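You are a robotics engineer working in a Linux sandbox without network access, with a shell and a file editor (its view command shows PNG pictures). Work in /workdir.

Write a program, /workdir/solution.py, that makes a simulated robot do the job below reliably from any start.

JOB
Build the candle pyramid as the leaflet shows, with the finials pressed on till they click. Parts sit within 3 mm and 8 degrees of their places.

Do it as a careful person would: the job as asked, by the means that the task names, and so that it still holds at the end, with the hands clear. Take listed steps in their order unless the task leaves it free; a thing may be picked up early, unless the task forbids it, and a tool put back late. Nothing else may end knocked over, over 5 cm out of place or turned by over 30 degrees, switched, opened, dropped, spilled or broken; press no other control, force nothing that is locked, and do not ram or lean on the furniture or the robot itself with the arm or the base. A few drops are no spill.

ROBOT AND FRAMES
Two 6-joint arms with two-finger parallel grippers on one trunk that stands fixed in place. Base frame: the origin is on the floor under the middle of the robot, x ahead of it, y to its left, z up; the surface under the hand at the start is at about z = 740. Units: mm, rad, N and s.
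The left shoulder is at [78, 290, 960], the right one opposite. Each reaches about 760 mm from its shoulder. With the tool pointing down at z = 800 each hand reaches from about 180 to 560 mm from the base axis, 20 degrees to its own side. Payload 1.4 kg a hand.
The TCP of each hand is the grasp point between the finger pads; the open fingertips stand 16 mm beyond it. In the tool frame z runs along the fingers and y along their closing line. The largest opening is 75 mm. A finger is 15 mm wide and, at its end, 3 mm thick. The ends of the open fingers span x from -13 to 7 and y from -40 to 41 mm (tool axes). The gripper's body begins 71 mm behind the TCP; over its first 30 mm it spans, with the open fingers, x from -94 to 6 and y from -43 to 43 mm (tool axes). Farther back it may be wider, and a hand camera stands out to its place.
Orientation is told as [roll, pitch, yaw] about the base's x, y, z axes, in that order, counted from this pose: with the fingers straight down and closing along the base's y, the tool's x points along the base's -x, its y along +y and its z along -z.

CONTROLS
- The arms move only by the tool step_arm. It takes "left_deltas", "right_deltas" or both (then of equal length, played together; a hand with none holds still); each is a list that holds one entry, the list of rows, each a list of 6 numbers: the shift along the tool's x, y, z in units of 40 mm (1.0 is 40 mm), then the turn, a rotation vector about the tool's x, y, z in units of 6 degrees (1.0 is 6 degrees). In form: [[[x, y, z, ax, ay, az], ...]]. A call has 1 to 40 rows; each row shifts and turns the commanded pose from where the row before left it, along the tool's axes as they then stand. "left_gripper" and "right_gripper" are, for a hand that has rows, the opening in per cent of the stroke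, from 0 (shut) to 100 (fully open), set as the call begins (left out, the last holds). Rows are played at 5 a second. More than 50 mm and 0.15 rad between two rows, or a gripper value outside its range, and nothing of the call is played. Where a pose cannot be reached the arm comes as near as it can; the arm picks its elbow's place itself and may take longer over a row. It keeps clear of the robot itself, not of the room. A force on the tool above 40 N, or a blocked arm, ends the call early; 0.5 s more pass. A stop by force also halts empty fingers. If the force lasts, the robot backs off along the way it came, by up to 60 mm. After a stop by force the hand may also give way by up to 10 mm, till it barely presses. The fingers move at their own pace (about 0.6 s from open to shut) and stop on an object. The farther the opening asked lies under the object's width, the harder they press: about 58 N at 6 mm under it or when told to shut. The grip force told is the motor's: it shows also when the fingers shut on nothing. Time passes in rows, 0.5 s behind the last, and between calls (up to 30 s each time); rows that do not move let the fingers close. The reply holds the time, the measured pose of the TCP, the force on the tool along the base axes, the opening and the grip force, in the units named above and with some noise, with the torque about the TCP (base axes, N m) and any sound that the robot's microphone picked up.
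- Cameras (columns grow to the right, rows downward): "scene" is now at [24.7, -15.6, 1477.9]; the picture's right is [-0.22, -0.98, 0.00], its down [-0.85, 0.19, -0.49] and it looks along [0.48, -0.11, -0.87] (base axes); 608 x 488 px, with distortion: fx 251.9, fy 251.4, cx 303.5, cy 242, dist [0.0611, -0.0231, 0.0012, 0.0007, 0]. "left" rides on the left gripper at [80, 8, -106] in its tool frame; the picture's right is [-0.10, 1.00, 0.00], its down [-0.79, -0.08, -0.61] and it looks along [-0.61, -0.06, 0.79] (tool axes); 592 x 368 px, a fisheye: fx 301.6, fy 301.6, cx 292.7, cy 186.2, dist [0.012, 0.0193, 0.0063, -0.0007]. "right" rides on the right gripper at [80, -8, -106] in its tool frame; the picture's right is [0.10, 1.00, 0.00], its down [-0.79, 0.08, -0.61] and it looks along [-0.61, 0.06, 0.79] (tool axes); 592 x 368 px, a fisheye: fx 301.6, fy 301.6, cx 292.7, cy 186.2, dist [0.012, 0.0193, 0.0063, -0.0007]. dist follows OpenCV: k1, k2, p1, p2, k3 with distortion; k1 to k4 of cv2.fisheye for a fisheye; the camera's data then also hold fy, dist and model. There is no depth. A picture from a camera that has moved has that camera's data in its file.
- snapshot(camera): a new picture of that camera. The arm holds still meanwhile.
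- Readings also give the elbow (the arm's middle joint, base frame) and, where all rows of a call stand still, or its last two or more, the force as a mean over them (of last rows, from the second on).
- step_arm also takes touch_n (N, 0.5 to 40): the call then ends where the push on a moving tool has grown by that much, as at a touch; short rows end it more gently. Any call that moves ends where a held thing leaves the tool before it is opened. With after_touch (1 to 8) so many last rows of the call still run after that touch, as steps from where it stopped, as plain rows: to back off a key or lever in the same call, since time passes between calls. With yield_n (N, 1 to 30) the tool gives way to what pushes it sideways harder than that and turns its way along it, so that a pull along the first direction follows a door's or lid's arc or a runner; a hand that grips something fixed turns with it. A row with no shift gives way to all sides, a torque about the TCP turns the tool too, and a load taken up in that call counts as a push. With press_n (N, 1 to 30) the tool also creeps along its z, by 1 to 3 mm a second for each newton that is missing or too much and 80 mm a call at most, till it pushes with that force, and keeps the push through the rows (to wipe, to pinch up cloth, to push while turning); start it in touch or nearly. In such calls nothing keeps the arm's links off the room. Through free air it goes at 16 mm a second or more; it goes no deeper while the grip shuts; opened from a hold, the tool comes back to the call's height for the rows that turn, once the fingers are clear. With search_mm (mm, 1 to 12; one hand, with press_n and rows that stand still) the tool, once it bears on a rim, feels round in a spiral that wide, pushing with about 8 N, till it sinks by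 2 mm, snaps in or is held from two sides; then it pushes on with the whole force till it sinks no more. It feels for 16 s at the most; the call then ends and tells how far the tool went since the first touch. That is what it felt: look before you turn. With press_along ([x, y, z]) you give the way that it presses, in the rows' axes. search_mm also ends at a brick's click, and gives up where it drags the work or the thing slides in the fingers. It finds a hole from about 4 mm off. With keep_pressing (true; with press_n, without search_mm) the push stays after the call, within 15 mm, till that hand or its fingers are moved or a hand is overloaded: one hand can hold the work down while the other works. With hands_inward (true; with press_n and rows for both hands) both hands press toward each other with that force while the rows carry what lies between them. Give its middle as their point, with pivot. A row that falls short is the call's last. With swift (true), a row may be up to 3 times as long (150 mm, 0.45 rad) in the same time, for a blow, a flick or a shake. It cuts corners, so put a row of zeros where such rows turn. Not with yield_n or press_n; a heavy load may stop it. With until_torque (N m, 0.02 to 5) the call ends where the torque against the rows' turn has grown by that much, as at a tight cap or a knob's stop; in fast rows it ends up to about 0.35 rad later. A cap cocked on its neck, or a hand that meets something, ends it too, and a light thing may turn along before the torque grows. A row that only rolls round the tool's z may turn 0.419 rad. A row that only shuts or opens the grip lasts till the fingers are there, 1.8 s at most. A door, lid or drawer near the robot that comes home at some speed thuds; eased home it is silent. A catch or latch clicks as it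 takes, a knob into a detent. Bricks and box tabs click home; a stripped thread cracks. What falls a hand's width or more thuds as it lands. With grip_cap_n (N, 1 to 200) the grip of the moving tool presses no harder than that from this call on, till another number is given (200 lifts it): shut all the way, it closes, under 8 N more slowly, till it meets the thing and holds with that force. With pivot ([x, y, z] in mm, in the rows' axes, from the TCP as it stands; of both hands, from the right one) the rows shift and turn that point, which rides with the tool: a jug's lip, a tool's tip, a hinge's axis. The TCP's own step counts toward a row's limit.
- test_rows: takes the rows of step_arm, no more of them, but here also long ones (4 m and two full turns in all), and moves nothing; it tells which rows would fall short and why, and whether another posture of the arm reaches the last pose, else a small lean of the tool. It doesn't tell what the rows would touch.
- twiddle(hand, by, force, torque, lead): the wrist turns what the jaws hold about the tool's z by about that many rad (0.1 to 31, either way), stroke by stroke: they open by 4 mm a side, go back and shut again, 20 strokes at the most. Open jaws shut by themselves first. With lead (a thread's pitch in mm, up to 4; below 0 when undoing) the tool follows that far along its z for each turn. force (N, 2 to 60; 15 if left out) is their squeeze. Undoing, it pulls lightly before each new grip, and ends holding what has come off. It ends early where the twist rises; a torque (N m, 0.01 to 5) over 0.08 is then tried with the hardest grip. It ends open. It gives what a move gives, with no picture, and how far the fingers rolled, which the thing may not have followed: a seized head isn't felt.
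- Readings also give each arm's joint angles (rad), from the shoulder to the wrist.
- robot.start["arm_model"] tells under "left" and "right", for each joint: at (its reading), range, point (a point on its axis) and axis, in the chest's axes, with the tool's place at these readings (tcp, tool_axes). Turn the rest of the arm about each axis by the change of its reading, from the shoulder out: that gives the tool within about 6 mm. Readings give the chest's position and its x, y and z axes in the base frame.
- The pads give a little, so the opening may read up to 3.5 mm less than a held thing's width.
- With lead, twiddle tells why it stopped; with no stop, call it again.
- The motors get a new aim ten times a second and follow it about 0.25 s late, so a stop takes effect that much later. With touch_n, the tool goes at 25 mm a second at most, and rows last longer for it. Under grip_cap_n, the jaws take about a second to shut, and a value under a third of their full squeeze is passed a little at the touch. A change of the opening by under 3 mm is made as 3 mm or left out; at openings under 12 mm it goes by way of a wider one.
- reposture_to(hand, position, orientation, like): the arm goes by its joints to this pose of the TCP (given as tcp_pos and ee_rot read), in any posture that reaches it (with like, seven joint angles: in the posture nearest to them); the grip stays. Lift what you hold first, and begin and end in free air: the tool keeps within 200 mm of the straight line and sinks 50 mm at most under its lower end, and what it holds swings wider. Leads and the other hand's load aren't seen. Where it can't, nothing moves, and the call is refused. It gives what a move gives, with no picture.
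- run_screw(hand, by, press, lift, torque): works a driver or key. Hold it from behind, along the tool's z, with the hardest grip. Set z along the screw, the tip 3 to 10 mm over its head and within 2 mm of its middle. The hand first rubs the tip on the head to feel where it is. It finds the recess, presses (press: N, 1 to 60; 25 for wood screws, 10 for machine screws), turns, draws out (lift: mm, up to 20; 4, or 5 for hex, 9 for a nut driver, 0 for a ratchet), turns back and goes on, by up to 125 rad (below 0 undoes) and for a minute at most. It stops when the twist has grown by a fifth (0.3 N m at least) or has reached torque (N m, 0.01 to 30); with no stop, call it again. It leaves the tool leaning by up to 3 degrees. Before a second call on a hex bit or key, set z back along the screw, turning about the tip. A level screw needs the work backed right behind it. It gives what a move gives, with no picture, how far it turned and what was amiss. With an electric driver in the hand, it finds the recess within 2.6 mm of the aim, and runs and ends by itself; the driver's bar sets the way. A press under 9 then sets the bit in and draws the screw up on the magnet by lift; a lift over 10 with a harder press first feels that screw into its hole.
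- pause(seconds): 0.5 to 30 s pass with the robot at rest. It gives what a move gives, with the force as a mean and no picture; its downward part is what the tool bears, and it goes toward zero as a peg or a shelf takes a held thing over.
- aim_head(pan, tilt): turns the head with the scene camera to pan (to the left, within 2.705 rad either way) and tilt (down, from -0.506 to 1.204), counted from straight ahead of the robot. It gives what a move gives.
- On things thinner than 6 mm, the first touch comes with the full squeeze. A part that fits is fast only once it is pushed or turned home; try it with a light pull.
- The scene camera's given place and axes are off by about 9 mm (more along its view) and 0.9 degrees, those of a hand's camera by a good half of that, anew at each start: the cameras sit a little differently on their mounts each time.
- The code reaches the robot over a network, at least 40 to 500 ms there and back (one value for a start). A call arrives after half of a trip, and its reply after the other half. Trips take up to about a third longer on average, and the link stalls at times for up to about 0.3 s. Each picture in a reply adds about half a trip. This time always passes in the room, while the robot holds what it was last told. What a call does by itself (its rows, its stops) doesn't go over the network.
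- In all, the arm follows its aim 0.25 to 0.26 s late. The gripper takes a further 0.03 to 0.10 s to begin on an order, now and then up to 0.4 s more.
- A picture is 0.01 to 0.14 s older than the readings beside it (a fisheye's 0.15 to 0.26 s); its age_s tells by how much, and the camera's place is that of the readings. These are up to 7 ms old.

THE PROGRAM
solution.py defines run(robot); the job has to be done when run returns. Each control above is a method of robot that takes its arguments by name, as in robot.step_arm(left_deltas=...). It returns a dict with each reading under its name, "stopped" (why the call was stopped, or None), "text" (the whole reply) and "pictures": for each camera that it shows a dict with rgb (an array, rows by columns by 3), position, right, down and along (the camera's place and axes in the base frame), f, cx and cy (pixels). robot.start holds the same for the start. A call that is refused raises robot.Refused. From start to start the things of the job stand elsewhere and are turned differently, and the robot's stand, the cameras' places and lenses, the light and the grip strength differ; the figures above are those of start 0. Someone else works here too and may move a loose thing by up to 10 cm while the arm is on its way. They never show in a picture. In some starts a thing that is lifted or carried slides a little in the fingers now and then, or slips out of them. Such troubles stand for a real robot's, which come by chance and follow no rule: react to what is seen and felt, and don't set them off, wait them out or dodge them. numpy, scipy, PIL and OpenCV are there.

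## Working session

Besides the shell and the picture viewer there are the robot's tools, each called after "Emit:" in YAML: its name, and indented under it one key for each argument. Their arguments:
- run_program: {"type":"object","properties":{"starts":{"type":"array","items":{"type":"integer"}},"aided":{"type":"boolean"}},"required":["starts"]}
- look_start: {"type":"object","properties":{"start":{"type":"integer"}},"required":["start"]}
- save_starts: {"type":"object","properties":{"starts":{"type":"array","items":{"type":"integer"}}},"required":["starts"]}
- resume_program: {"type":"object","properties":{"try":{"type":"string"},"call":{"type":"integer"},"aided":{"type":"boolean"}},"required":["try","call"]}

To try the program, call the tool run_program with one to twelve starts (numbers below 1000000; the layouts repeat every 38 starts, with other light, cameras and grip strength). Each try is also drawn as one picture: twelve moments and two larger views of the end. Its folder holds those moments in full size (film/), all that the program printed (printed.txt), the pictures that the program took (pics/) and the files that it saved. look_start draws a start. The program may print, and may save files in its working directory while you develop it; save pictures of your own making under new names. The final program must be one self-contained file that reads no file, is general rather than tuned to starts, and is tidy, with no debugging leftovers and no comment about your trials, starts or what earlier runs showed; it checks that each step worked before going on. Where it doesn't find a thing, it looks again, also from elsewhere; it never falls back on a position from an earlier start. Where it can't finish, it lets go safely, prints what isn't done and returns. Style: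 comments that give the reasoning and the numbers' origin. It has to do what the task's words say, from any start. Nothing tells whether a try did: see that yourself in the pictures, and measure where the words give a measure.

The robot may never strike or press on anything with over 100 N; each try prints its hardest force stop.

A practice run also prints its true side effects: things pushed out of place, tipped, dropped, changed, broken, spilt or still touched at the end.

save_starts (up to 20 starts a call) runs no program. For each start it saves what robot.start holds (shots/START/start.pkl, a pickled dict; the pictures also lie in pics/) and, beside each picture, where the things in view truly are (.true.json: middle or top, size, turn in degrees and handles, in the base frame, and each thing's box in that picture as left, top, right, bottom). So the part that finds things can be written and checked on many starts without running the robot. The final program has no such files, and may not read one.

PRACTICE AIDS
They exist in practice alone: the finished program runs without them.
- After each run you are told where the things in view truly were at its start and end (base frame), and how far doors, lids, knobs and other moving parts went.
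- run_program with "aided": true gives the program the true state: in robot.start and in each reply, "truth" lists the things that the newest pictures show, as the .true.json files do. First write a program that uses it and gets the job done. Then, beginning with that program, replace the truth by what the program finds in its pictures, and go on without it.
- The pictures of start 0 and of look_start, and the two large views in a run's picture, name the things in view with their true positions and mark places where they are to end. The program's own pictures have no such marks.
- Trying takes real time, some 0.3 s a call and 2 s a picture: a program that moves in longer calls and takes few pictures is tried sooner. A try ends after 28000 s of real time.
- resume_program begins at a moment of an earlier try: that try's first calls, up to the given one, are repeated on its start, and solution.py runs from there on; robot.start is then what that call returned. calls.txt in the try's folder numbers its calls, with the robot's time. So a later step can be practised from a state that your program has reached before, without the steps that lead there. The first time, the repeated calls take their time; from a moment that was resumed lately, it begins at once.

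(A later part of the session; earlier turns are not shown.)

```bash
cd /workdir && cat src/p5*.py src/p6*.py
```

```text
# ---------------------------------------------------------------- survey

# Looks for either hand: x, y to its own side, z, then in degrees the heading toward the middle,
# the lean and a sideways tilt. They cover the bench, turn every joint both ways, and stay
# 80 mm over the tallest part, more than an arm is off before it is calibrated.
SURVEY = [(230, 330, 990, 0, -7, 0), (430, 330, 1010, -10, 8, 0), (520, 230, 1000, 60, 30, -15),
          (420, 230, 1000, 95, 6, 0), (400, 60, 1000, 85, 12, -10), (420, 60, 1010, 10, 10, 10),
          (235, 70, 990, 0, -7, 0), (380, 110, 1000, -65, 5, 15), (330, 220, 980, 40, 35, 0)]
LARGE = BASE, CROWN, WHEEL, TURNTABLE, LONG_RACK, WIDE_RACK
# Where in their racks the feet of the long parts may stand.
RACKED = [(CANDLE, 4, WIDE_RACK, [(x, y, 4) for x in (-27, 27) for y in (-72, -24, 24, 72)]),
          (PILLAR, 4, WIDE_RACK, [(x, y, 13) for x in (-27, 27) for y in (-72, -24, 24, 72)]),
          (SHAFT, 1, LONG_RACK, [(0, y, 4) for y in (-94.5, 94.5)])]
STANDING = sigmas(1.5, 0.2, 0.2, 2)


class Shot:
    """A hand's picture with the readings beside it and the fits of the things that it shows."""

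    def __init__(self, arm, picture):
        self.arm, self.motors, self.sense, self.fits = arm, arm.motors, arm.sense, {}
        self.view = View(picture, arm.mount, FIXED, arm)

    def place_view(self, slack):
        calibration = self.arm.calibration
        self.view.hang(None, calibration.pose(self.motors - calibration.play * self.sense) @ self.arm.mount, slack)


def find_mount(arm, shots):
    """Finds how the camera sits on the hand, from the fingers in its pictures."""
    camera = Node(arm.mount, sigmas(4, 4, 0.6, 0.6), arm)
    for shot in shots:
        shot.view.hang(camera, camera.pose, FIXED)
    for _ in range(2):
        fits = measure([(shot.view, finger) for shot in shots[::-2] for finger in arm.fingers], arm.hand)
        camera.slack = sigmas(1, 1, 0.3, 0.3)
    if np.median([fit.quality for fit in fits]) < GOOD:
        raise Trouble(f"the {arm.name} camera does not show its fingers")
    arm.mount = camera.local
    for shot in shots:
        shot.view.screen_with(arm.hand)
        shot.place_view(FIXED)


def calibrate(shots):
    """Finds the arms' errors and the things' places on the bench that best explain all fits."""
    rows = [(shot, thing, fit) for shot in shots for thing, fit in shot.fits.items()]
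    arms = list(dict.fromkeys(shot.arm for shot, _, _ in rows))
    things = list(dict.fromkeys(thing for _, thing, _ in rows))
    of_arm = np.array([arms.index(shot.arm) for shot, _, _ in rows])
    of_thing = [things.index(thing) for _, thing, _ in rows]
    motors, sense = np.array([(shot.motors, shot.sense) for shot, _, _ in rows]).swapaxes(0, 1)
    unseen = inverse(np.array([shot.arm.mount @ fit.pose for shot, _, fit in rows]))
    strengths, axes = np.linalg.eigh([fit.information for _, _, fit in rows])
    weights = axes * np.sqrt(strengths.clip(0))[:, None]
    before, size = np.array([thing.pose for thing in things]), len(Calibration.SIZES)

    def unpacked(numbers):
        steps = numbers[size * len(arms):].reshape(-1, 3) * [20, 20, 0.3]
        return ([Calibration(arm.side, numbers[size * k:size * (k + 1)]) for k, arm in enumerate(arms)],
                frame(before[:, :3, 3] + steps * [1, 1, 0], turn_z(steps[:, 2]) @ before[:, :3, :3]))

    def misfits(numbers, trust):
        calibrations, poses = unpacked(numbers)
        tools = np.array([each.pose(motors - each.play * sense) for each in calibrations])[of_arm, range(len(rows))]
        errors = np.einsum("ni,nij->nj", twist_of(unseen @ inverse(tools) @ poses[of_thing]), weights)
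        return np.r_[(errors * trust).ravel(), numbers]

    numbers, trust = np.concatenate([arm.calibration.numbers for arm in arms] + [np.zeros(3 * len(things))]), 0.1
    for _ in range(3):
        numbers = least_squares(misfits, numbers, args=(trust,), max_nfev=3, x_scale=10.0).x
        errors = misfits(numbers, 1.0)[:6 * len(rows)].reshape(-1, 6)
        # An arm repeats itself less well than a fit does, and a fit that is far off is a wrong one.
        trust = 0.4 / np.sqrt(1 + (errors ** 2).sum(1, keepdims=True) / 12 ** 2)
    calibrations, poses = unpacked(numbers)
    for arm, calibration in zip(arms, calibrations):
        arm.calibration = calibration
        arm.drop_trim()
    for thing, pose in zip(things, poses):
        thing.hang(None, pose, STANDING)
    return np.linalg.norm(errors, axis=1)


def map_bench(evidence):
    """Over the grid: where the bench is bare, and heights for whatever else stands about."""
    green, grey = (evidence.slices(colour, 0).sum(0) for colour in ("bench", "grey"))
    seen = green[..., 1]
    bare = green[..., 0] > 0.6 * seen + 0.1
    unknown = ndimage.binary_opening((seen > 1.5) & (green[..., 0] + grey[..., 0] < 0.25 * seen), np.ones((3, 3)))
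    unknown[:np.argmax(bare.sum(1) > 80) + 3] = False   # the floor before the bench
    beside = ~ndimage.binary_dilation(bare.sum(0) > 10, iterations=30)  # the next table's kit has tall rods
    return bare, np.maximum(55 * unknown, 180 * beside)


class Bench:
    """What is known of the bench: the arms, the things on it and the pictures taken of it."""

    def __init__(self, robot):
        self.robot, self.arms = robot, [Arm(robot, "left"), Arm(robot, "right")]
        self.things, self.views = [], []
        self.mirages = []       # where a closer look did not show a part

    def all(self, shape):
        return [thing for thing in self.things if thing.shape is shape]

    def one(self, shape):
        if not self.all(shape):
            raise Trouble(f"the {shape.name} is not to be seen")
        return self.all(shape)[0]

    def picture(self, camera):
        return self.robot.snapshot(camera=camera)["pictures"][camera]

    def head_view(self):
        picture = self.picture("scene")
        axes = Rotation.from_matrix(np.transpose([picture["right"], picture["down"], picture["along"]]))
        view = View(picture, frame(picture["position"], axes.as_matrix()), sigmas(12, 8, 0.8, 1.2))
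        large = [Thing(thing.shape, thing.pose, STANDING) for thing in self.things if thing.shape in LARGE]
        measure([(view, thing) for thing in large], large)
        view.slack = sigmas(1, 1 if large else 6, 0.1, 0.1)
        return view

    def survey(self):
        """Calibrates both arms on the large things, then finds all the others."""
        for arm in self.arms:
            arm.sweep(arm.parked, 75)
        self.robot.aim_head(pan=0.0, tilt=1.05)
        overview = self.head_view()
        for shape in LARGE:
            self.find(shape, 1, [overview], [shape.resting()])
        shots = []
        for arm in self.arms:
            own = self.tour(arm)
            find_mount(arm, own)
            own.sort(key=lambda shot: -visible(shot.view, self.things[0], []))
            for shot in own:
                known = sum(len(other.fits) > 1 for other in own)
                self.sight(shot, sigmas(16, 10, 3, 2.5) / (1 + known), sigmas(4, 0.1, 0.1, 8) / (1 + known))
                if len(shot.fits) > 1 and known < 4:
                    calibrate(shots + own)
            shots += own
            calibrate(shots)
        for shot in shots:
            self.sight(shot, sigmas(2, 2, 0.3, 0.3), STANDING)
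        self.errors = calibrate(shots)
        for shot in shots:
            shot.place_view(sigmas(0.7, 0.7, 0.1, 0.1))
        # What the hands do not see clearly as well was a false find of the head's coarse picture.
        self.things = [thing for thing in self.things
                       if sum(shot.fits[thing].quality > 0.6 for shot in shots if thing in shot.fits) > 1]
        self.views = [self.head_view()] + [shot.view for shot in shots]
        for shape in LARGE:
            self.find(shape, 1, self.views, [shape.resting()])
        # The leaflet has the wall's colour, so only its edges tell where behind the base it stands.
        behind = [(0, frame(self.one(BASE).place + [x, y, 0])) for x in (160, 210) for y in range(-120, 121, 60)]
        self.find(LEAFLET, 1, self.views[:1], [LEAFLET.resting()], behind)
        for shape, count, rack, feet in RACKED:
            holes = [(0, frame(foot)) for thing in self.all(rack) for foot in moved(thing.pose, np.array(feet))]
            for places in (holes, None):
                self.find(shape, count, self.views, [shape.resting(0, feet[0][2])], places)
        self.things += [Thing(SLEEVE, frame([*shaft.place[:2], TABLE]), STANDING) for shaft in self.all(SHAFT)]
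        for shape in (TREE, FINIAL):
            self.find(shape, 4, self.views, shape.rests())
        self.bare, self.clutter = map_bench(Evidence(self.views, self.things))

    def tour(self, arm):
        shots = []
        for x, y, z, *degrees in SURVEY:
            heading, lean, tilt = np.array(degrees) * DEG * [-arm.side, 1, arm.side]
            arm.sweep(arm.angles_at(frame([x, y * arm.side, z], attitude(heading, lean) @ turn_x(tilt))))
            shots.append(Shot(arm, self.picture(arm.name)))
        arm.sweep(arm.parked)
        return shots

    def sight(self, shot, view_slack, thing_slack):
        """Fits the things in one of the survey's pictures. Their places are left to the calibration."""
        shot.place_view(view_slack)
        doubles = {thing: Thing(thing.shape, thing.pose, thing_slack) for thing in self.things
                   if visible(shot.view, thing, []) > 0.45}
        fits = measure([(shot.view, double) for double in doubles.values()], list(doubles.values()))
        shot.fits = {thing: fit for thing, fit in zip(doubles, fits) if fit.quality > GOOD}

    def find(self, shape, count, views, rests, places=None):
        """Looks in the views for things of that shape, till there are so many, and gives the new ones."""
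        found, count = [], count - len(self.all(shape))
        if count > 0 and places is None:
            taller = [thing for thing in self.things if thing.top > TABLE + moved(rests[0], shape.middle)[2]]
            places = Evidence(views, taller).likely_poses(shape, rests)[:count + 3]
        for score, pose in places if count > 0 else ():
            thing = Thing(shape, pose, FIXED)
            merits = [visible(view, thing, self.things) ** 2 / np.linalg.norm(view.place - thing.middle) for view in views]
            best = [views[k] for k in np.argsort(merits)[:-6:-1] if merits[k] > 0.2 * max(merits)]
            if best:
                pose = max((self.try_pose(shape, guess, best[:2], 1.0) for guess in guesses(shape, pose, rests)),
                           key=lambda trial: trial[0])[1]
                score -= 0.2 * sum(np.linalg.norm(thing.middle - mirage) < 15 for mirage in self.mirages)
                found.append((*self.try_pose(shape, pose, best, 0.4), score))
        self.report(shape, found)
        added = []
        for quality, pose, score in sorted(found, key=lambda trial: -trial[0] - trial[2]):
            thing = Thing(shape, pose, STANDING)
            if quality > GOOD and len(added) < count and all(
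                    np.linalg.norm(thing.middle - other.middle) > 14 for other in added + self.all(shape)):
                added.append(thing)
        self.things += added
        return added

    def try_pose(self, shape, pose, views, doubt):
        """Fits the shape near the pose in the views; gives the mean quality and the fitted pose."""
        thing, before = Thing(shape, pose, doubt * sigmas(max(5, shape.reach / 10), 0.3, 0.5, 15 if shape.reach < 110 else 6)), [view.local for view in views]
        fits = measure([(view, thing) for view in views], self.things)
        for view, local in zip(views, before):
            view.local = local
        return np.mean([fit.quality for fit in fits]), thing.pose

    def report(self, shape, found):
        pass


def guesses(shape, pose, rests):
    """The poses to try at a place that the colours point to, since they say little about the turn."""
    middle = moved(pose, shape.middle) * [1, 1, 0] + UP * TABLE
    if shape.reach < 35:
        return [frame(middle, turn_z(spin * DEG)) @ rest for rest in rests for spin in range(0, 360 if tilt_of(rest) else 1, 45)]
    spins = [0, 180] if tilt_of(pose) else np.arange(3) * 120 / shape.repeats if shape.repeats > 2 else [0]
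    return [frame(middle, turn_z(spin * DEG)) @ shifted(pose, -middle) for spin in spins]


# ---------------------------------------------------------------- room to move

def hand_points(opening):
    """Points on a hand's surface in its tool frame, closest together at the fingertips."""
    return np.vstack([FINGER_POINTS * [1, side, 1] + [0, side * opening / 2, 0] for side in (-1, 1)] + [BODY_POINTS])


FINGER_POINTS = np.vstack([solid.skin(spacing) for solid, spacing in zip(FINGERS[1].solids, (4, 8, 13, 13))])
BODY_POINTS = np.vstack([solid.skin(15.0) for solid in PALM.solids + WRIST.solids])
BALL = unit(np.array([corner for corner in itertools.product((-1, 0, 1), repeat=3) if any(corner)]))


def link_points(arm, angles):
    """Points on the forearm and the wrist, as balls of 42 mm along them."""
    elbow, wrist, sideways = np.moveaxis(skeleton(angles + arm.calibration.zeros), -2, 0)
    centres = np.stack([wrist + (elbow - wrist) * share for share in np.linspace(0, 1, 6)] + [sideways], -2)
    return (centres[..., None, :] + 42 * BALL).reshape(*angles.shape[:-1], 7 * len(BALL), 3) + arm.calibration.root


class Relief:
    """The heights of all that stands on the bench, on a grid of 1 mm, widened by a range of margins.

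    Hands come and go from straight above, so the room under an overhang is of no use to them.
    """
    CORNER, CELLS = np.array([0, -700]), (1000, 1460)
    MARGINS = np.array([0, 1, 2, 3, 4, 6, 8, 11, 15, 20, 26])

    def __init__(self, things, clutter):
        first = ((self.CORNER - GRID[0, 0, :2]) / GRID_STEP)
        cells = [np.clip(np.round(first[k] + np.arange(self.CELLS[k]) / GRID_STEP), 0, GRID.shape[k] - 1) for k in (0, 1)]
        heights = np.int16(clutter[np.ix_(*(index.astype(int) for index in cells))])
        heights[:138] = 152     # the platform that the arms stand on
        for thing in things:
            for points in thing.shape.skins:
                self.raise_under(heights, moved(thing.pose, points) - [*self.CORNER, TABLE])
        layers = [heights]
        for step in np.diff(self.MARGINS):
            disc = np.hypot(*np.mgrid[-step:step + 1, -step:step + 1]) < step + 0.2 + 0.3 * (len(layers) % 2)
            layers.append(cv2.dilate(layers[-1], np.uint8(disc)))
        self.layers = np.stack(layers)

    @staticmethod
    def raise_under(heights, points):
        low = np.maximum(points[:, :2].min(0) - 1, 0).astype(int)
        window = heights[low[0]:max(int(points[:, 0].max()) + 2, 0), low[1]:max(int(points[:, 1].max()) + 2, 0)]
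        solid, corners = np.zeros_like(window), np.int32(np.round(points[:, :2] - low))[:, ::-1]
        for height in np.unique(np.round(points[:, 2])) if window.size else ():
            cv2.fillConvexPoly(solid, cv2.convexHull(corners[points[:, 2] >= height - 1]), float(height))
        np.maximum(window, solid, out=window)

    def gaps(self, points, sideways=0.0, below=0.0):
        """For each list of points, the least level distance to anything, less the allowances."""
        x, y = (np.clip(points[..., k] + (0.5 - self.CORNER[k]), 0, self.CELLS[k] - 1).astype(np.int32) for k in (0, 1))
        height = points[..., 2] - TABLE - below
        near = height < self.layers[-1][x, y]
        gaps = np.full(near.shape, 40.0, np.float32)
        gaps[near] = np.r_[-1, self.MARGINS][(height[near] >= self.layers[:, x[near], y[near]]).sum(0)]
        return (gaps - sideways).min(-1)

    def hand_gaps(self, poses, points):
        # The farther from the TCP, the less exactly the hand's shape and place are known.
        allowance = np.clip(np.linalg.norm(points, axis=1) / 20 - 1.5, 0, 5)
        return self.gaps(moved(np.float32(poses), np.float32(points)), allowance, 1.2 + allowance)


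def arm_points(arm, angles):
    """Points all over an arm, with what it holds, at one or many sets of joint angles."""
    points = hand_points(arm.opening)[::2]
    if arm.held:
        points = np.r_[points, moved(arm.held.local, arm.held.shape.skin[::len(arm.held.shape.skin) // 250 + 1])]
    return np.concatenate([moved(arm.pose_at(angles), points), link_points(arm, angles)], -2)


def ascent(arm, angles):
    """Joint angles that lift the tool in steps of 10 mm: straight while the arm can, then by the shoulder."""
    path = [angles]
    for _ in range(30):
        higher = arm.angles_at(shifted(arm.pose_at(path[-1]), 10 * UP))
        path.append(higher if leeway(higher) > 0.04 else path[-1] - [0, 0.025, 0, 0, 0, 0])


def over_the_top(arm, goal, relief):
    """The way up from where the arm is and the way down to the goal, high enough to cross between."""
    def clear(angles):
        return relief.gaps(arm_points(arm, angles), below=25.0) >= 20

    ways = [ascent(arm, arm.angles), ascent(arm, goal)]
    heights, ends = [arm.pose_at(way)[:, 2, 3] for way in ways], [np.argmax(clear(way)) for way in ways]
    while max(ends) < len(ways[0]):
        up, down = ways[0][:ends[0] + 1], ways[1][ends[1]::-1]
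        across = between(up[-1], down[0], strides(up[-1], down[0], 20, 0.1))
        if clear(across).all():
            return up, across, down
        ends[int(heights[1][ends[1]] < heights[0][ends[0]])] += 1
    raise Trouble(f"the {arm.name} arm has no free way")


def distance_between(arm, path, other):
    """How near the arm comes to the other one along the path."""
    points = arm_points(arm, path)[..., ::2, :]
    return cKDTree(arm_points(other, other.angles)).query(points, distance_upper_bound=100)[0].min()


# ---------------------------------------------------------------- grasps

SPINS = frame(rotation=turn_z(np.arange(0, 360, 10) * DEG))
PICK_ROOM, RELEASE_ROOM = 11.0, 7.0     # how much wider than the part the fingers open
HOVER = 40.0


class Grasps:
    """The ways to hold a part across its axis, as tool poses in the part's frame.

    Each site gives the height over the foot where the pads end, and the part's width there.
    The fingers are at one of the leans (degrees) from the axis, which they cross at one of the
    depths beyond the TCP. A keyed part has holes to line up, so its spin in the hand matters.
    """
    PAD = np.array([(6.8, 0, 16), (-4.2, 0, 16), (6.8, 0, 4), (-15, 0, 4)])

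    def __init__(self, shape, sites, depths, leans, keyed=False):
        numbers = np.array([(rank, *site, depth, lean) for rank, site in enumerate(sites) for depth in depths for lean in leans])
        rank, height, width, depth, lean = numbers.T
        poses = frame(rotation=attitude(0, lean * DEG)) @ frame(-depth[:, None] * UP)
        crossings = (height - moved(poses, self.PAD)[..., 2].min(1))[:, None] * UP
        poses = shifted(poses, crossings)
        free = [shape.distance(moved(pose, hand_points(wide + 3))).min() > 0.3 for pose, wide in zip(poses, width)]
        self.poses, self.widths, self.crossings, self.keyed = poses[free], width[free], crossings[free], keyed
        # A small forward lean gives the hand's camera its best view, and a deep grip holds best.
        self.costs = (np.minimum(((lean - 20) / 60) ** 2, 2) + (depth / 12) ** 4 + 3 * rank)[free]


STEEP, ANY_LEAN = range(-20, 70, 5), range(-145, 146, 10)
GRASPS = {
    CUP: Grasps(CUP, [(2.5, 20.5)], [9], STEEP),
    TURNTABLE: Grasps(TURNTABLE, [(11, 18)], [7], STEEP, keyed=True),
    CROWN: Grasps(CROWN, [(11.5, 32)], [7], STEEP, keyed=True),
    WHEEL: Grasps(WHEEL, [(28.5, 18)], [7], STEEP),
    TREE: Grasps(TREE, [(12, 21), (22.5, 18), (33, 14)], [6, 10, 12], range(-150, 151, 10)),
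    PILLAR: Grasps(PILLAR, [(104, 18), (46, 18)], [4, 11], range(-120, 121, 10)),
    CANDLE: Grasps(CANDLE, [(40, 14)], [4, 12], range(-120, 121, 10)),
    FINIAL: Grasps(FINIAL, [(2.5, 18)], [7, 11, 13], ANY_LEAN),
    SHAFT: Grasps(SHAFT, [(130, 16)], [5, 11.5], range(-120, 121, 10)),
}


def pose_costs(arm, poses, relief, opening, lift=HOVER, reserve=1):
    """How awkward each tool pose is to come down to; infinite where it is out of reach or has no room.

    A plan keeps a reserve of both, since a part never sits in the fingers quite as planned.
    """
    angles = arm.angles_at(np.array([poses, shifted(poses, lift * UP)]))
    # A nearly straight elbow has little reach left for corrections, and makes them coarse.
    spare, angles = leeway(angles - [0, 0, 0.08, 0, 0, 0]).min(0), angles[0]
    left, points = np.flatnonzero(spare > 0.02 + 0.04 * reserve), hand_points(opening)
    for some in (points[ConvexHull(points).vertices], points[::6], points):
        gaps = relief.hand_gaps(shifted(poses[left], 2.5 * (1 - reserve) * UP), some)
        left, gaps = left[gaps >= reserve], gaps[gaps >= reserve]
    costs = np.full(len(poses), np.inf)
    costs[left] = (8 / gaps.clip(0.5, 15) + 0.15 / spare[left].clip(None, 0.5) + 0.25 * (angles[left, 4:] ** 2).sum(1)
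                   + 1 / (angles[left, 2] - KINK).clip(0.35, 1.2) ** 2 - 0.7)
    costs[left[relief.gaps(link_points(arm, angles[left]), 8, 8) < 0]] = np.inf
    return costs


class Holds:
    """All grasps of a part at one pose, with their costs.

    The axes of the costs are: arm, grasp, choices that are free again at the next pose, and
    the spin in the hand that a keyed part keeps. A lying part may be taken a little askew,
    since the closing fingers turn it straight.
    """

    def __init__(self, arms, thing, relief, room, askew=False, lift=HOVER):
        grasps, pose = GRASPS[thing.shape], thing.pose
        skews = np.array([0, -15, 15, -30, 30] if askew and tilt_of(pose) > 1 else [0])[:, None]
        spins = SPINS[np.abs((pose @ SPINS)[:, 2, 1]) < 0.4]
        crossings = moved(pose, grasps.crossings)[:, None, None]
        tools = frame(crossings, turn_z(skews * DEG)) @ shifted(pose @ spins @ grasps.poses[:, None, None], -crossings)
        openings = grasps.widths[:, None, None] + room + 0.4 * np.abs(skews)
        openings = np.broadcast_to(openings, tools.shape[:3])
        own = grasps.costs[:, None, None] / 2 + (skews / 15) ** 2 + 25 * tools[..., 2, 1] ** 2
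        costs = np.array([own] * len(arms))
        for (arm, each), opening in itertools.product(zip(arms, costs), np.unique(openings)):
            each[openings == opening] += pose_costs(arm, tools[openings == opening], relief, opening, lift)
        axes = (len(tools), 4, -1) if grasps.keyed else (len(tools), -1, 1)
        self.tools, self.openings = tools.reshape(*axes, 4, 4), openings.reshape(axes)
        self.costs = costs.reshape(len(arms), *axes)
        self.least = self.costs.min(2, keepdims=True)


def viewpoints(arm, target):
    """Joint angles that show the target in the part of the hand's picture that the fingers leave free."""
    heading, dip, distance, aside, below = np.array(list(itertools.product(
        np.arange(0, 360, 15) * DEG, np.array([12, 25, 40, 55, 70]) * DEG, (185, 225, 280, 350, 430),
        np.array([-25, 0, 25]) * DEG, np.array([16, 25]) * DEG))).T
    sight = attitude(heading, np.pi / 2 - dip)
    rotation = sight @ turn_x(aside) @ turn_y(below)
    angles = arm.angles_at(frame(target - sight[:, :, 2] * distance[:, None] - rotation @ arm.mount[:3, 3], rotation))
    return angles[leeway(angles) > 0.08]
```

```bash
cd /workdir && cat src/p7*.py
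```

```text
# ---------------------------------------------------------------- handling

# A held part's slack in the tool's axes. The pads leave it least along and about their own plane.
GRIPPED = np.array([1.0, 0.3, 1.0, 0.5 * DEG, 1.5 * DEG, 0.5 * DEG])
SEATED = sigmas(0.3, 0.3, 0.15, 1.5)
AIM = 0.5   # how well a part is lined up before it goes down; the chamfers catch about twice that


class Seat(Thing):
    """A place for a part. Its mouths are the heights over it at which the part has to find a hole or a pin."""

    def __init__(self, shape, parent, local, mouths=()):
        super().__init__(shape, local, FIXED, parent)
        self.mouths, self.lift = mouths, max(mouths, default=0) + 22
        self.holds, self.rest = None, 0.0 if mouths else np.inf     # the grasps here, the cost of the way on

    def find_holds(self, arms, relief):
        self.holds = Holds(arms, self, relief, RELEASE_ROOM if self.mouths else PICK_ROOM, lift=max(self.lift, HOVER))
        return self.holds

    def tool(self, part, height):
        """The tool's pose that has the held part so high over the seat."""
        return shifted(self.pose @ inverse(part.local), height * UP)

    def offset(self, part):
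        return part.place - self.place

    def has(self, part, within):
        return np.linalg.norm(part.middle - self.middle) < within and tilt_of(part.pose) < 2 * within * DEG


class Handler(Bench):
    """Looks at parts, picks them up and puts them into their seats."""

    def other(self, arm):
        return self.arms[arm is self.arms[0]]

    def relief(self, without=(), besides=()):
        things = [thing for thing in self.things if thing not in without and thing.parent not in self.arms]
        return Relief([*things, *besides], self.clutter)

    def travel(self, arm, goal, opening=None):
        """Goes up, across and down to a set of joint angles."""
        up, across, down = over_the_top(arm, goal, self.relief())
        if distance_between(arm, np.r_[up, across, down], self.other(arm)) < 25:
            raise Trouble("the arms are in each other's way")
        if len(up) > 1:
            arm.follow(up[1:])
        arm.drop_trim()
        arm.sweep(down[0], opening)
        if len(down) > 1:
            arm.settle(arm.pose_at(down[0]), arm.place, 2.0)
            arm.follow(down[1:])
        self.check_hold(arm)

    def park(self, arm):
        if np.abs(arm.angles - arm.parked).max() > 0.1:
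            self.travel(arm, arm.parked)

    def check_hold(self, arm):
        if arm.held and arm.opening < arm.grip_width - 3:
            name, arm.held = arm.held.shape.name, None
            self.things = [thing for thing in self.things if thing.parent is not arm]
            raise Trouble(f"the {name} has left the fingers")

    def look(self, arms, subjects):
        """Measures the subjects, and the large things near them, in a new picture of each of the arms.

        It gives the quality of each subject in each picture, or nan where it is hidden.
        """
        views = self.views = [View(self.picture(arm.name), arm.mount, FIXED, arm) for arm in arms]
        self.check_hold(arms[0])
        near = sorted((thing for thing in self.things if thing.shape in LARGE and thing not in subjects),
                      key=lambda thing: np.linalg.norm(thing.middle - subjects[0].middle))
        pairs = []
        for arm, view in zip(arms, views):
            view.screen_with(arm.hand + self.other(arm).hand + [Thing(WRIST, self.other(arm).pose, FIXED)])
            shown = [thing for thing in near[:3] if visible(view, thing, self.things) > 0.3][:2]
            pairs += [(view, thing) for thing in shown + [part for part in subjects if visible(view, part, self.things) > 0.05]]
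        for doubt in (1, 3):
            # A part may have slid in the fingers or on the bench, so a poor fit gets a wider search.
            for thing in subjects:
                thing.slack *= doubt
            fits = dict(zip(pairs, measure(pairs, self.things)))
            for thing in subjects:
                thing.slack /= doubt
            qualities = np.array([[fits[view, thing].quality if (view, thing) in fits and fits[view, thing].count >= Fit.FEWEST
                                   else np.nan for view in views] for thing in subjects])
            if not (qualities < GOOD).any():
                break
        seen(self, views, fits, subjects)  #DEV
        for arm in arms:
            arm.keep_trim()
        return qualities

    def see(self, arms, subjects):
        for thing, qualities in zip(subjects, self.look(arms, subjects)):
            if not (qualities > GOOD).any():
                raise Trouble(f"the {thing.shape.name} is not where it was expected")

    def identify(self, arm, part):
        """Makes sure from close by that the part lies as it was thought to. Small ones are easily mistaken."""
        middle, axis = part.middle, part.pose[:3, 2]
        quality, pose = np.nan_to_num(self.look([arm], [part])[0, 0]), part.pose
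        self.things.remove(part)
        if part.shape.reach < 35 or quality < GOOD:
            trials = [self.try_pose(part.shape, guess, self.views, 1.0) for guess in guesses(part.shape, pose, part.shape.rests())]
            quality, pose = max([(quality + 0.05, pose)] + trials, key=lambda trial: trial[0])
        if quality < GOOD + 0.05:
            self.mirages.append(middle)
            raise Trouble(f"the {part.shape.name} is not where it was seen")
        part.hang(part.parent, pose, part.slack)
        self.things.append(part)
        if np.linalg.norm(part.middle - middle) > 8 or pose[:3, 2] @ axis < np.cos(15 * DEG):
            raise Trouble(f"the {part.shape.name} lies otherwise than it seemed")

    def grasp(self, arm, part, tool, opening, width):
        """Grips the part with the tool at that pose, as it is relative to the part."""
        offset, axis = shifted(tool, -part.middle), part.pose[:3, 2]
        self.park(self.other(arm))
        self.travel(arm, arm.angles_at(shifted(tool, HOVER * UP)), opening)
        self.identify(arm, part)

        def goal(height):
            swing = wrapped(bearing(part.pose[:3, 2]) - bearing(axis)) * (axis[2] < 0.6)
            return frame(part.middle + height * UP, turn_z(swing)) @ offset

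        arm.settle(goal(HOVER), arm.place, 2.0)
        arm.glide(goal(0.5))
        self.see([arm], [part])
        arm.settle(goal(0), arm.place, 1.2)
        note("   at grasp", arm.place - goal(0)[:3, 3])  #DEV
        arm.grip(0)
        note("   opening", arm.opening, width, twist_of(inverse(arm.pose) @ part.pose)[:3])  #DEV
        if not width - 5.5 < arm.opening < width + 2:
            shut = arm.opening
            arm.grip(opening)
            raise Trouble(f"the fingers shut to {shut:.0f} mm on the {part.shape.name}")

    def take(self, arm, part):
        """Counts the gripped part as held. The pads have brought its axis into their middle plane."""
        local = inverse(arm.pose) @ part.pose
        crossing = local[:3, 3] + local[:3, 2] * (local[:3, 2] @ (9 * UP - local[:3, 3]))
        local = frame(crossing * [1, 0, 1], turn_between(local[:3, 2], unit(local[:3, 2] * [1, 0, 1]))) @ shifted(local, -crossing)
        part.hang(arm, arm.pose @ local, GRIPPED)
        arm.held, arm.grip_width = part, arm.opening

    def lift(self, arm):
        arm.glide(shifted(arm.pose, 30 * UP), 6.0, learn=False)
        self.see([arm], [arm.held])

    def observe(self, worker, seat, point):
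        """Brings the other hand to where it best sees what the worker's own camera cannot: how far off the point is."""
        arm, relief = self.other(worker), self.relief()
        angles = viewpoints(arm, point)
        angles = angles[relief.gaps(arm_points(arm, angles), below=22.0) >= 20]
        eyes = moved(arm.pose_at(angles), arm.mount[None, :3, 3])[:, 0]
        own = unit(point - moved(worker.pose, arm.mount[:3, 3]))
        merits = np.linalg.norm(np.cross(unit(point - eyes), own), axis=1) / (np.linalg.norm(point - eyes, axis=1) + 100)
        blocking = [thing for thing in self.things if thing not in (worker.held, seat.parent)]
        blocking += worker.hand + [Thing(WRIST, worker.pose, FIXED)]
        near = [moved(thing.pose, thing.shape.skin) for thing in (worker.held, seat.parent)]
        near = [points[np.argsort(np.linalg.norm(points - point, axis=1))[:len(points) // 2:len(points) // 40]] for points in near]
        checked = np.zeros(len(merits), bool)
        while len(merits) and merits.max() > 0:
            best = merits.argmax()
            if checked[best]:
                way = np.vstack(over_the_top(arm, angles[best], relief))
                if distance_between(arm, way, worker) > 45:
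                    note("   observer", eyes[best] - point, merits[best] * 300, len(merits), checked.sum())  #DEV
                    self.travel(arm, angles[best], 75)
                    return [worker, arm]
                merits[best] = 0
            elif distance_between(arm, angles[best], worker) > 45:
                same = np.linalg.norm(eyes - eyes[best], axis=1) < 1
                merits[same] *= (unhidden(near[0], eyes[best], blocking + [seat.parent])
                                 * (0.2 + unhidden(near[1], eyes[best], blocking + [worker.held])) / 1.2)
                checked |= same
            else:
                merits[best] = 0
        return [worker]

    def place(self, arm, seat):
        """Brings the held part into the seat, but for a last bit that it slides by itself. Gives the arms that watch."""
        part = arm.held
        self.travel(arm, arm.angles_at(seat.tool(part, seat.lift)))
        if not seat.mouths:
            self.see([arm], [part])
            arm.settle(seat.tool(part, seat.lift), part.place, 1.5)
            arm.glide(seat.tool(part, -2), 5.0, learn=False)
            return [arm]
        arms = self.observe(arm, seat, seat.place + (np.mean(seat.mouths) + 5) * UP)
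        self.see(arms, [seat.parent, part])
        for mouth in seat.mouths:
            if not any(self.enter(arms, seat, mouth) for _ in range(4)):
                raise Trouble(f"the {part.shape.name} does not go in")
        for _ in range(3):
            if seat.offset(part)[2] > 4.5 and part.shape not in (TREE, FINIAL):
                step = arm.nudge(seat.tool(part, 1), part.place, 1.0, 0, 1.5 * DEG)
                arm.follow(between(arm.angles, arm.angles + step, 4), learn=False)
                note("   lowered", seat.offset(part))  #DEV
        return arms

    def enter(self, arms, seat, mouth):
        """Lines the held part up over a mouth and dips it in. If it meets the rim, it is raised again."""
        arm, part = arms[0], arms[0].held
        if np.isinf(pose_costs(arm, seat.tool(part, 0)[None], self.relief(), arm.opening + 2, 0, 0)[0]):
            raise Trouble(f"the {part.shape.name} has slid in the fingers")
        # The crown meets four tenons at once and the shaft two holes, so these two have to be straighter.
        askew = (0.5 if part.shape in (CROWN, SHAFT) else 1.2) * DEG
        if seat.offset(part)[2] > mouth + 11:
            arm.settle(seat.tool(part, seat.offset(part)[2]), part.place, 2.0, askew=askew)
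            arm.glide(seat.tool(part, mouth + 6), 6.0)
        for _ in range(6):
            self.see(arms, [seat.parent, part])
            arc, over = arm.rates(part.place)[:, 1], seat.offset(part)[2] - mouth
            miss = np.hypot(*(seat.offset(part) - arc / arc[2] * over)[:2])
            tilt = turn_vector(part.pose[:3, :3] @ seat.pose[:3, :3].T) * [1, 1, part.shape is CROWN]
            note("   miss", (seat.offset(part) - arc / arc[2] * over)[:2], "h", over, tilt / DEG)  #DEV
            if miss < AIM and 0.5 < over < 9 and np.linalg.norm(tilt) < 1.5 * askew:
                break
            arm.settle(shifted(seat.tool(part, mouth), 5 * arc / arc[2]), part.place, 0.6 * AIM, 2.5, askew)
        for _ in range(2):
            if seat.offset(part)[2] > mouth - 2:
                arm.dip(seat.offset(part)[2] - mouth + 4, part.place)
                note("   dipped", seat.offset(part) - mouth * UP, sounds(arm.heard))  #DEV
        self.look(arms, [part])
        note("   seen", seat.offset(part) - mouth * UP)  #DEV
        # The turntable tips under a tree before its peg is far in.
        if seat.offset(part)[2] < mouth - 1.5 and np.hypot(*seat.offset(part)[:2]) < (1.6 if part.shape is TREE else 3):
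            return True
        arm.glide(shifted(arm.pose, (mouth + 7 - seat.offset(part)[2]) * UP), 4.0, learn=False)
        return False

    def press(self, arm):
        """Presses the held finial down ever harder till it clicks; tells whether it did."""
        try:
            for force in range(8, 37, 4):
                if "click" not in arm.heard:
                    arm.push(force, arm.held.place)
                    note("   push", force, arm.held.place, sounds(arm.heard))  #DEV
        except Stopped as stop:
            note("   push", stop)  #DEV
            pass
        arm.follow([arm.angles], learn=False)
        return "click" in arm.heard

    def release(self, arm):
        arm.held = None
        arm.follow([arm.angles], learn=False)
        arm.grip(arm.opening + 2 + RELEASE_ROOM)
        arm.follow(ascent(arm, arm.angles)[1:4])
```

```bash
cd /workdir && cat src/p8*.py src/dev_rec.py src/dev_job.py ed.py lg.sh
```

```text
# ---------------------------------------------------------------- the job

# The leaflet's steps after the base: the part, what carries it, where on that its foot goes, and the mouths.
STEPS = [(TURNTABLE, BASE, [23.2 * UP], [7.8]),
         (TREE, TURNTABLE, TREE_HOLES - 7.4 * UP, [7.2]),
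         (PILLAR, BASE, PILLAR_HOLES - 12 * UP, [12]),
         (CANDLE, BASE, CUPS - 10 * UP, [9.5]),
         (CROWN, BASE, [130 * UP], [17]),
         (FINIAL, PILLAR, [131 * UP], [8]),
         (SHAFT, CROWN, [-95 * UP], [120, 15]),
         (WHEEL, SHAFT, [148.6 * UP], [13.4])]
REGRASP = 5.0       # the cost of setting a part down and taking it anew
AWKWARD = 7.0       # a grasp that costs more is worth avoiding


def seats_on(things, step):
    shape, carrier, feet, mouths = step
    seats = [Seat(shape, thing, frame(foot), mouths) for thing in things if thing.shape is carrier for foot in feet]
    return sorted(seats, key=lambda seat: -seat.place[0])   # far ones first, while the way to them is free


def pyramid_on(base, steps):
    """The base with the seats of all parts that these steps put on it."""
    things = [base]
    for step in steps:
        things += seats_on(things, step)
    return things


class Builder(Handler):
    def build(self):
        if not self.things:  #DEV
            self.survey()
            checkpoint(self, "survey")  #DEV
        if not self.one(TURNTABLE).parent:  #DEV
            self.persist(self.set_base)
        for number, step in enumerate(STEPS):
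            if not self.open_seats(step): continue  #DEV
            self.persist(lambda: self.clear_behind(number))
            while self.open_seats(step):
                self.persist(lambda: self.fill(self.open_seats(step)[0]))
                checkpoint(self, step[0].name)  #DEV
        for arm in self.arms:
            self.park(arm)

    def persist(self, action):
        """Does the action, and after trouble looks around and tries anew."""
        for attempt in range(7):
            known = len(self.things)
            try:
                return action()
            except Trouble as trouble:
                print(f"Trouble: {trouble}.")
                note("TROUBLE", trouble); trouble_hook(self)  #DEV
                self.back_off()
                if len(self.things) < known or attempt % 2:
                    self.take_stock()
        raise Trouble("too many tries have failed")

    def back_off(self):
        for arm in sorted(self.arms, key=lambda arm: (arm.held is not None, -arm.opening)):
            self.park(arm)

    def take_stock(self):
        raise NotImplementedError

    def open_seats(self, step):
        self.one(step[1])
        return [seat for seat in seats_on(self.things, step)
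                if not any(part.parent is seat.parent and seat.has(part, 5) for part in self.all(seat.shape))]

    def set_base(self):
        """Slides and turns the base by one of its cups, if need be, so that all seats can be got at."""
        base = self.one(BASE)
        for _ in range(3):  # the cup turns a little in the grip, so one move may not do
            move = self.best_move(base)
            if not move:
                return
            way, arm, tool = move
            self.grasp(arm, base, tool, 2 * CUP.radius + PICK_ROOM, 2 * CUP.radius)
            local = inverse(arm.pose) @ base.pose
            arm.glide(way @ arm.pose, 5.0, learn=False)
            pose = arm.pose @ local
            base.hang(None, frame([*pose[:2, 3], TABLE], turn_z(bearing(pose[:3, 0]))), sigmas(6, 0.2, 0.2, 5))
            self.release(arm)
            self.see([arm], [base])
            base.hang(None, base.pose, STANDING)
            note("  base now", base.place, bearing(base.pose[:3, 0]) / DEG)  #DEV

    def best_move(self, base):
        """The move of the base that most eases its hardest seat for the least effort, with the arm and grasp for it."""
        others, whole = self.relief([base]), self.relief()
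        cups = [Holds(self.arms, Thing(CUP, frame(cup - 11 * UP), FIXED, base), whole, PICK_ROOM) for cup in CUPS]
        tools = np.array([holds.tools for holds in cups]).reshape(-1, 4, 4)
        shifts = [np.zeros(3)] + [length * level(way * DEG) for length in (20, 40, 80) for way in (90, 135, 180, 225, 270)]
        moves = [(1 + np.linalg.norm(shift) / 70 + (spin / 35) ** 2, shift, spin * DEG)
                 for shift in shifts for spin in (0, -14, 14, -28, 28, -42, 42)]
        least, best = self.hardest_seat(base, np.inf), None
        for effort, shift, spin in sorted(moves, key=lambda move: move[0]):
            shares = np.linspace(0.25, 1, 4)
            ways = frame(base.place + shares[:, None] * shift, turn_z(shares * spin)) @ frame(-base.place)
            if effort + 1.5 > least or shift.any() and others.gaps(moved(ways @ base.pose, BASE.skin), below=-1.0).min() < 11:
                continue
            cost = effort + self.hardest_seat(Thing(BASE, ways[-1] @ base.pose, FIXED), least - effort)
            if cost < least:
                drags = np.stack([holds.costs for holds in cups], 1).reshape(2, -1)
                for (arm, each), way in itertools.product(zip(self.arms, drags), ways[1::2]):
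                    each[each < np.inf] += pose_costs(arm, way @ tools[each < np.inf], others, 2 * CUP.radius + PICK_ROOM)
                if drags.min() < np.inf:
                    which, grasp = np.unravel_index(drags.argmin(), drags.shape)
                    least, best = cost, (ways[-1], self.arms[which], tools[grasp])
                    note("  base move", shift, spin / DEG, cost - effort, drags.min())  #DEV
        return best

    def foresee(self, base, number, without=(), besides=()):
        """The relief as it will be when the step of that number begins."""
        used = [BASE] + [step[0] for step in STEPS[:number]]
        return self.relief([*without, *(thing for thing in self.things if thing.shape in used)],
                           [*besides, *pyramid_on(base, STEPS[:number])])

    def hardest_seat(self, base, limit):
        """The cost of the seat that is hardest to get at on a base in that place, or any cost over the limit."""
        worst = 0.0
        for number in (3, 5, 1, 2, 6, 7):   # the likeliest to be hard come first
            relief = self.foresee(base, number)
            for seat in seats_on(pyramid_on(base, STEPS[:number]), STEPS[number]):
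                worst = max(worst, seat.find_holds(self.arms, relief).costs.min())
                if worst >= limit:
                    return worst
        return worst

    def clear_behind(self, now):
        """Brings parts of later steps out from where the growing pyramid would shut them in."""
        base = self.one(BASE)
        for number in range(max(now + 1, 4), len(STEPS)):
            for part in self.all(STEPS[number][0]):
                later = self.foresee(base, number, [part])
                cost = Holds(self.arms, part, later, PICK_ROOM, True).costs.min()
                if cost > AWKWARD and Holds(self.arms, part, self.relief([part]), PICK_ROOM, True).costs.min() < cost - REGRASP:
                    seat = seats_on(pyramid_on(base, STEPS[:number]), STEPS[number])[-1]
                    seat.find_holds(self.arms, later)
                    stations = self.stations(seat, self.relief([part], pyramid_on(base, STEPS[:number])))
                    note("CLEAR", part.shape.name, part.middle, cost)  #DEV
                    self.fetch(*self.best_pick([part], stations)[1:])
                    self.deliver(stations)

    def fill(self, seat):
        """Brings a part to the seat, by way of places on the bench if no one grasp will do."""
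        for _ in range(5):
            relief, places = self.relief(), [seat]
            stuck = [part for part in self.all(seat.shape) if part.parent is None and seat.has(part, 30)]
            seat.find_holds(self.arms, self.relief(stuck))
            if not any(arm.held for arm in self.arms):
                parts = stuck or [part for part in self.all(seat.shape) if part.parent is None]
                cost, *pick = self.best_pick(parts, places)
                if cost > seat.holds.costs.min() + REGRASP + 4:
                    places += self.stations(seat, relief)
                    cost, *pick = self.best_pick(parts, places)
                note("FETCH", seat.shape.name, "for", seat.place, "cost", cost)  #DEV
                self.fetch(*pick)
            if len(places) == 1 and self.best_place(places)[0] > seat.holds.costs.min() + 3 * REGRASP:
                places += self.stations(seat, relief)
            if self.deliver(places):
                return
        raise Trouble(f"the {seat.shape.name} does not come to sit")

    def stations(self, seat, relief):
        """Free places on the bench, each with the cost of getting a part from there to the seat."""
        shape = seat.shape
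        stations = [Seat(shape, None, frame(spot, turn_z(spin * DEG)) @ rest) for spot in self.free_spots(relief, shape.reach + 10)
                    for rest in shape.rests() for spin in (range(0, 360, 45) if tilt_of(rest) else [0])]
        for station in stations:
            station.find_holds(self.arms, relief)
        for _ in range(3):
            onward = np.min([place.holds.least + place.rest for place in [seat] + stations], 0)
            for station in stations:
                tippy = shape in (TREE, PILLAR, SHAFT) and not tilt_of(station.pose)
                station.rest = REGRASP * (1 + 3 * tippy) + (station.holds.costs + onward).min()
        return stations

    def free_spots(self, relief, radius):
        """The roomiest spots within easy reach of the left arm, of the right one and of both."""
        heights = relief.layers[0][tuple(np.moveaxis(GRID[..., :2] - relief.CORNER, -1, 0).astype(int))]
        bench = ndimage.binary_fill_holes(ndimage.binary_closing(self.bare, iterations=3))
        room, headroom = (GRID_STEP * ndimage.distance_transform_edt(free) for free in (bench & (heights == 0), heights < 60))
        stretch = [(np.abs(np.linalg.norm((GRID - arm.calibration.root)[..., :2], axis=2) - 390) - 40).clip(0) for arm in self.arms]
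        merits, spots = np.where(room > radius, room.clip(None, radius + 35) + 0.3 * headroom.clip(None, 160), -np.inf), []
        for penalty in [np.maximum(*stretch), *stretch] * 2:
            if merits.max() > -np.inf:
                spots.append(GRID.reshape(-1, 3)[np.argmax(merits - 0.5 * penalty)])
                merits[np.linalg.norm(GRID - spots[-1], axis=2) < 80] = -np.inf
        return spots

    def best_pick(self, parts, places):
        """The cheapest way to take one of the parts to one of the places."""
        picks = [(np.inf, None, None, None)]
        onward = np.min([place.holds.least + place.rest for place in places] or [np.inf], 0)
        for part in parts:
            holds = Holds(self.arms, part, self.relief([part]), PICK_ROOM, True)
            costs = holds.costs + onward
            picks.append((costs.min(), part, holds, np.unravel_index(costs.argmin(), costs.shape)))
        return min(picks, key=lambda pick: pick[0])

    def fetch(self, part, holds, choice):
        if part is None:
            raise Trouble("no part for this step can be got at")
        arm = self.arms[choice[0]]
        note("  pick", part.middle, "tilt %.0f" % (tilt_of(part.pose) / DEG), arm.name, holds.costs[choice], holds.tools[choice[1:]][:3, 2])  #DEV
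        self.grasp(arm, part, holds.tools[choice[1:]], holds.openings[choice[1:]], GRASPS[part.shape].widths[choice[1]])
        self.take(arm, part)
        self.lift(arm)

    def best_place(self, places):
        """The cheapest of the places for the part as it sits in the hand, with the spin to give it there."""
        arm, relief, choices = self.arms[self.arms[0].held is None], self.relief(), []
        for place in places:
            spins = SPINS[::9] if GRASPS[place.shape].keyed else SPINS
            tools = place.pose @ spins @ inverse(arm.held.local)
            costs = pose_costs(arm, tools, relief, arm.opening + 2 + RELEASE_ROOM, place.lift, 0) + 25 * tools[:, 2, 1] ** 2 + place.rest
            choices.append((costs.min(), arm, place, spins[costs.argmin()]))
        return min(choices, key=lambda choice: choice[0])

    def deliver(self, places):
        """Puts the held part down in the best of the places; tells whether it now sits in the pyramid."""
        cost, arm, seat, spin = self.best_place(places)
        part, arm.heard = arm.held, ""
        note("  deliver", "SEAT" if seat.mouths else "station", seat.middle, cost - seat.rest, (seat.pose @ spin @ inverse(part.local))[:3, 2])  #DEV
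        if np.isinf(cost):
            raise Trouble(f"there is no place for the {part.shape.name}")
        seat = Seat(seat.shape, seat.parent, seat.local @ spin, seat.mouths)
        arms = self.place(arm, seat)
        home = bool(seat.mouths) and (part.shape is not FINIAL or self.press(arm))
        part.hang(None, seat.pose, sigmas(1, 2.5, 1.5, 1) if seat.mouths else STANDING)
        self.release(arm)
        if seat.mouths:
            self.see(arms, [seat.parent, part])
            note("RESULT", part.middle - seat.middle, tilt_of(part.pose) / DEG)  #DEV
            if home and seat.has(part, 2.2):
                part.hang(seat.parent, frame(seat.place, turn_z(bearing(part.pose[:3, 0]))), SEATED)
        self.park(self.other(arm))
        return part.parent is not None


import pickle, time, sys, traceback
np.set_printoptions(precision=2, suppress=True, linewidth=200)
class Recorder:
    def __init__(s, robot):
        s.robot, s.start, s.Refused, s.f, s.n, s.time = robot, robot.start, robot.Refused, open('rec.pkl', 'wb'), 0, 0
        s.truth = robot.start.get('truth'); s.keep('start', {}, robot.start)
    def keep(s, name, k, r):
        for p in r.get('pictures', {}).values(): p['number'] = s.n
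        s.time = r.get('time_s', s.time); s.truth = r.get('truth') or s.truth
        r = dict(r); r['pictures'] = {c: {a: b for a, b in p.items() if a != 'rgb'} for c, p in r.get('pictures', {}).items()}
        pickle.dump((name, k, r), s.f); s.f.flush()
    def __getattr__(s, name):
        if name.startswith('__'): raise AttributeError(name)
        def call(**k):
            r = getattr(s.robot, name)(**k); s.n += 1; s.keep(name, k, r); return r
        return call
import io, os
LOG=open('log.txt','w'); CLOCK=[None]; SEEN=[0]
def note(*a): print('%4d'%(CLOCK[0].n if CLOCK[0] else 0),*['%.2f'%x if isinstance(x,(float,np.floating)) else x for x in a],file=LOG,flush=True)
def sounds(t): return [l[:90] for l in dict.fromkeys(t.split("\n")) if any(w in l.lower() for w in('sound','click','thud','slid','slip','heard'))]
def seen(b,views,fits,subjects):
    SEEN[0]+=1; ims=[]
    for v in views:
        F=[f for (w,t),f in fits.items() if w is v]; c=v.project(subjects[-1].place*.6+subjects[-1].middle*.4); R=110 if subjects[-1].shape.radius<30 else 170
        im=cv2.resize((np.clip((v.rgb/255.)**.75*1.15,0,1)*255).astype(np.uint8),None,fx=3,fy=3,interpolation=cv2.INTER_CUBIC)
        for f in F:
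            W=getattr(f,'weights',None)
            if W is None or len(W)!=len(f.pixels): W=np.zeros(len(f.pixels))
            for p,w in zip(f.pixels,W): cv2.circle(im,tuple(int(x) for x in((p+.5)*3-.5)*16),22,(0,255,255) if w>.4 else (255,0,255),-1,cv2.LINE_AA,4)
        c=np.clip(c,R,v.size-R).astype(int); im=im[3*(c[1]-R):3*(c[1]+R),3*(c[0]-R):3*(c[0]+R)][::-1,::-1,::-1]
        ims.append(cv2.resize(im,(600,600),interpolation=cv2.INTER_AREA))
    cv2.imwrite('look%03d.jpg'%SEEN[0],np.hstack(ims))
    note('  look',SEEN[0],' | '.join(' '.join('%s%d'%(t.shape.name[:2],f.quality*100) for (w,t),f in fits.items() if w is v) for v in views),
         'arm',twist_of(inverse(views[0].parent.pose_at(views[0].parent.angles))@views[0].parent.local)[:3].round(1))
class Pick(pickle.Pickler):
    def persistent_id(s,o):
        if isinstance(o,Recorder): return ('robot',)
        if isinstance(o,Shape): return ('shape',ALL_SHAPES.index(o))
        if isinstance(o,type) and globals().get(o.__name__) is o and o.__module__==Shape.__module__: return ('class',o.__name__)
class Unpick(pickle.Unpickler):
    def persistent_load(s,p): return CLOCK[0] if p[0]=='robot' else ALL_SHAPES[p[1]] if p[0]=='shape' else globals()[p[1]]
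ALL_SHAPES=[BASE,TURNTABLE,CROWN,WHEEL,PILLAR,CANDLE,TREE,FINIAL,SHAFT,WIDE_RACK,LONG_RACK,LEAFLET,SLEEVE,*FINGERS,PALM,WRIST,CUP]
def checkpoint(b,label=''):
    v,b.views=b.views,[]
    with open('state%d.pkl'%CLOCK[0].n,'wb') as f: Pick(f).dump(b)
    b.views=v; note('CHECKPOINT',label,'t=%.0f'%CLOCK[0].time,'cpu=%.0f'%time.process_time())
def begin(robot,cls):
    CLOCK[0]=r=Recorder(robot)
    if robot.start['time_s']>1:
        f=open('/workdir/tmp/resume.txt').read().strip(); r.n=int(f.split('state')[-1][:-4]); b=Unpick(open(f,'rb')).load(); b.__class__=cls; return b
    return cls(r)
def sub(p,*pairs):
    p='/workdir/src/'+[f for f in __import__('os').listdir('/workdir/src') if f.startswith(p)][0] if '/' not in p else p
    s=open(p).read()
    for a,b in pairs:
        assert a in s,a
        s=s.replace(a,b)
    open(p,'w').write(s)
def swap(p,start,end,new):
    p='/workdir/src/'+[f for f in __import__('os').listdir('/workdir/src') if f.startswith(p)][0]
    s=open(p).read(); a=s.index(start); b=s.index(end,a) if end else len(s)
    open(p,'w').write(s[:a]+new+s[b:])
# lg.sh RUN [level] [from] [to]
f=$(ls -d /workdir/runs/$1* | head -1)/log.txt; L=${2:-1}
awk -v lo=${3:-0} -v hi=${4:-99999} -v L=$L '/^ *[0-9]+ /{n=$1; s=substr($0,6); match(s,/^ */); if(n>=lo&&n<=hi&&(RLENGTH<L|| (L>=2&&RLENGTH<=L))&&!(L<4&&$2=="settle")&&!(L<3&&$2=="look")) {gsub(/  +/," "); print substr($0,1,150)}; next} /^[A-Za-z<]/&&!/^Traceback/{print substr($0,1,150)}' $f
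```

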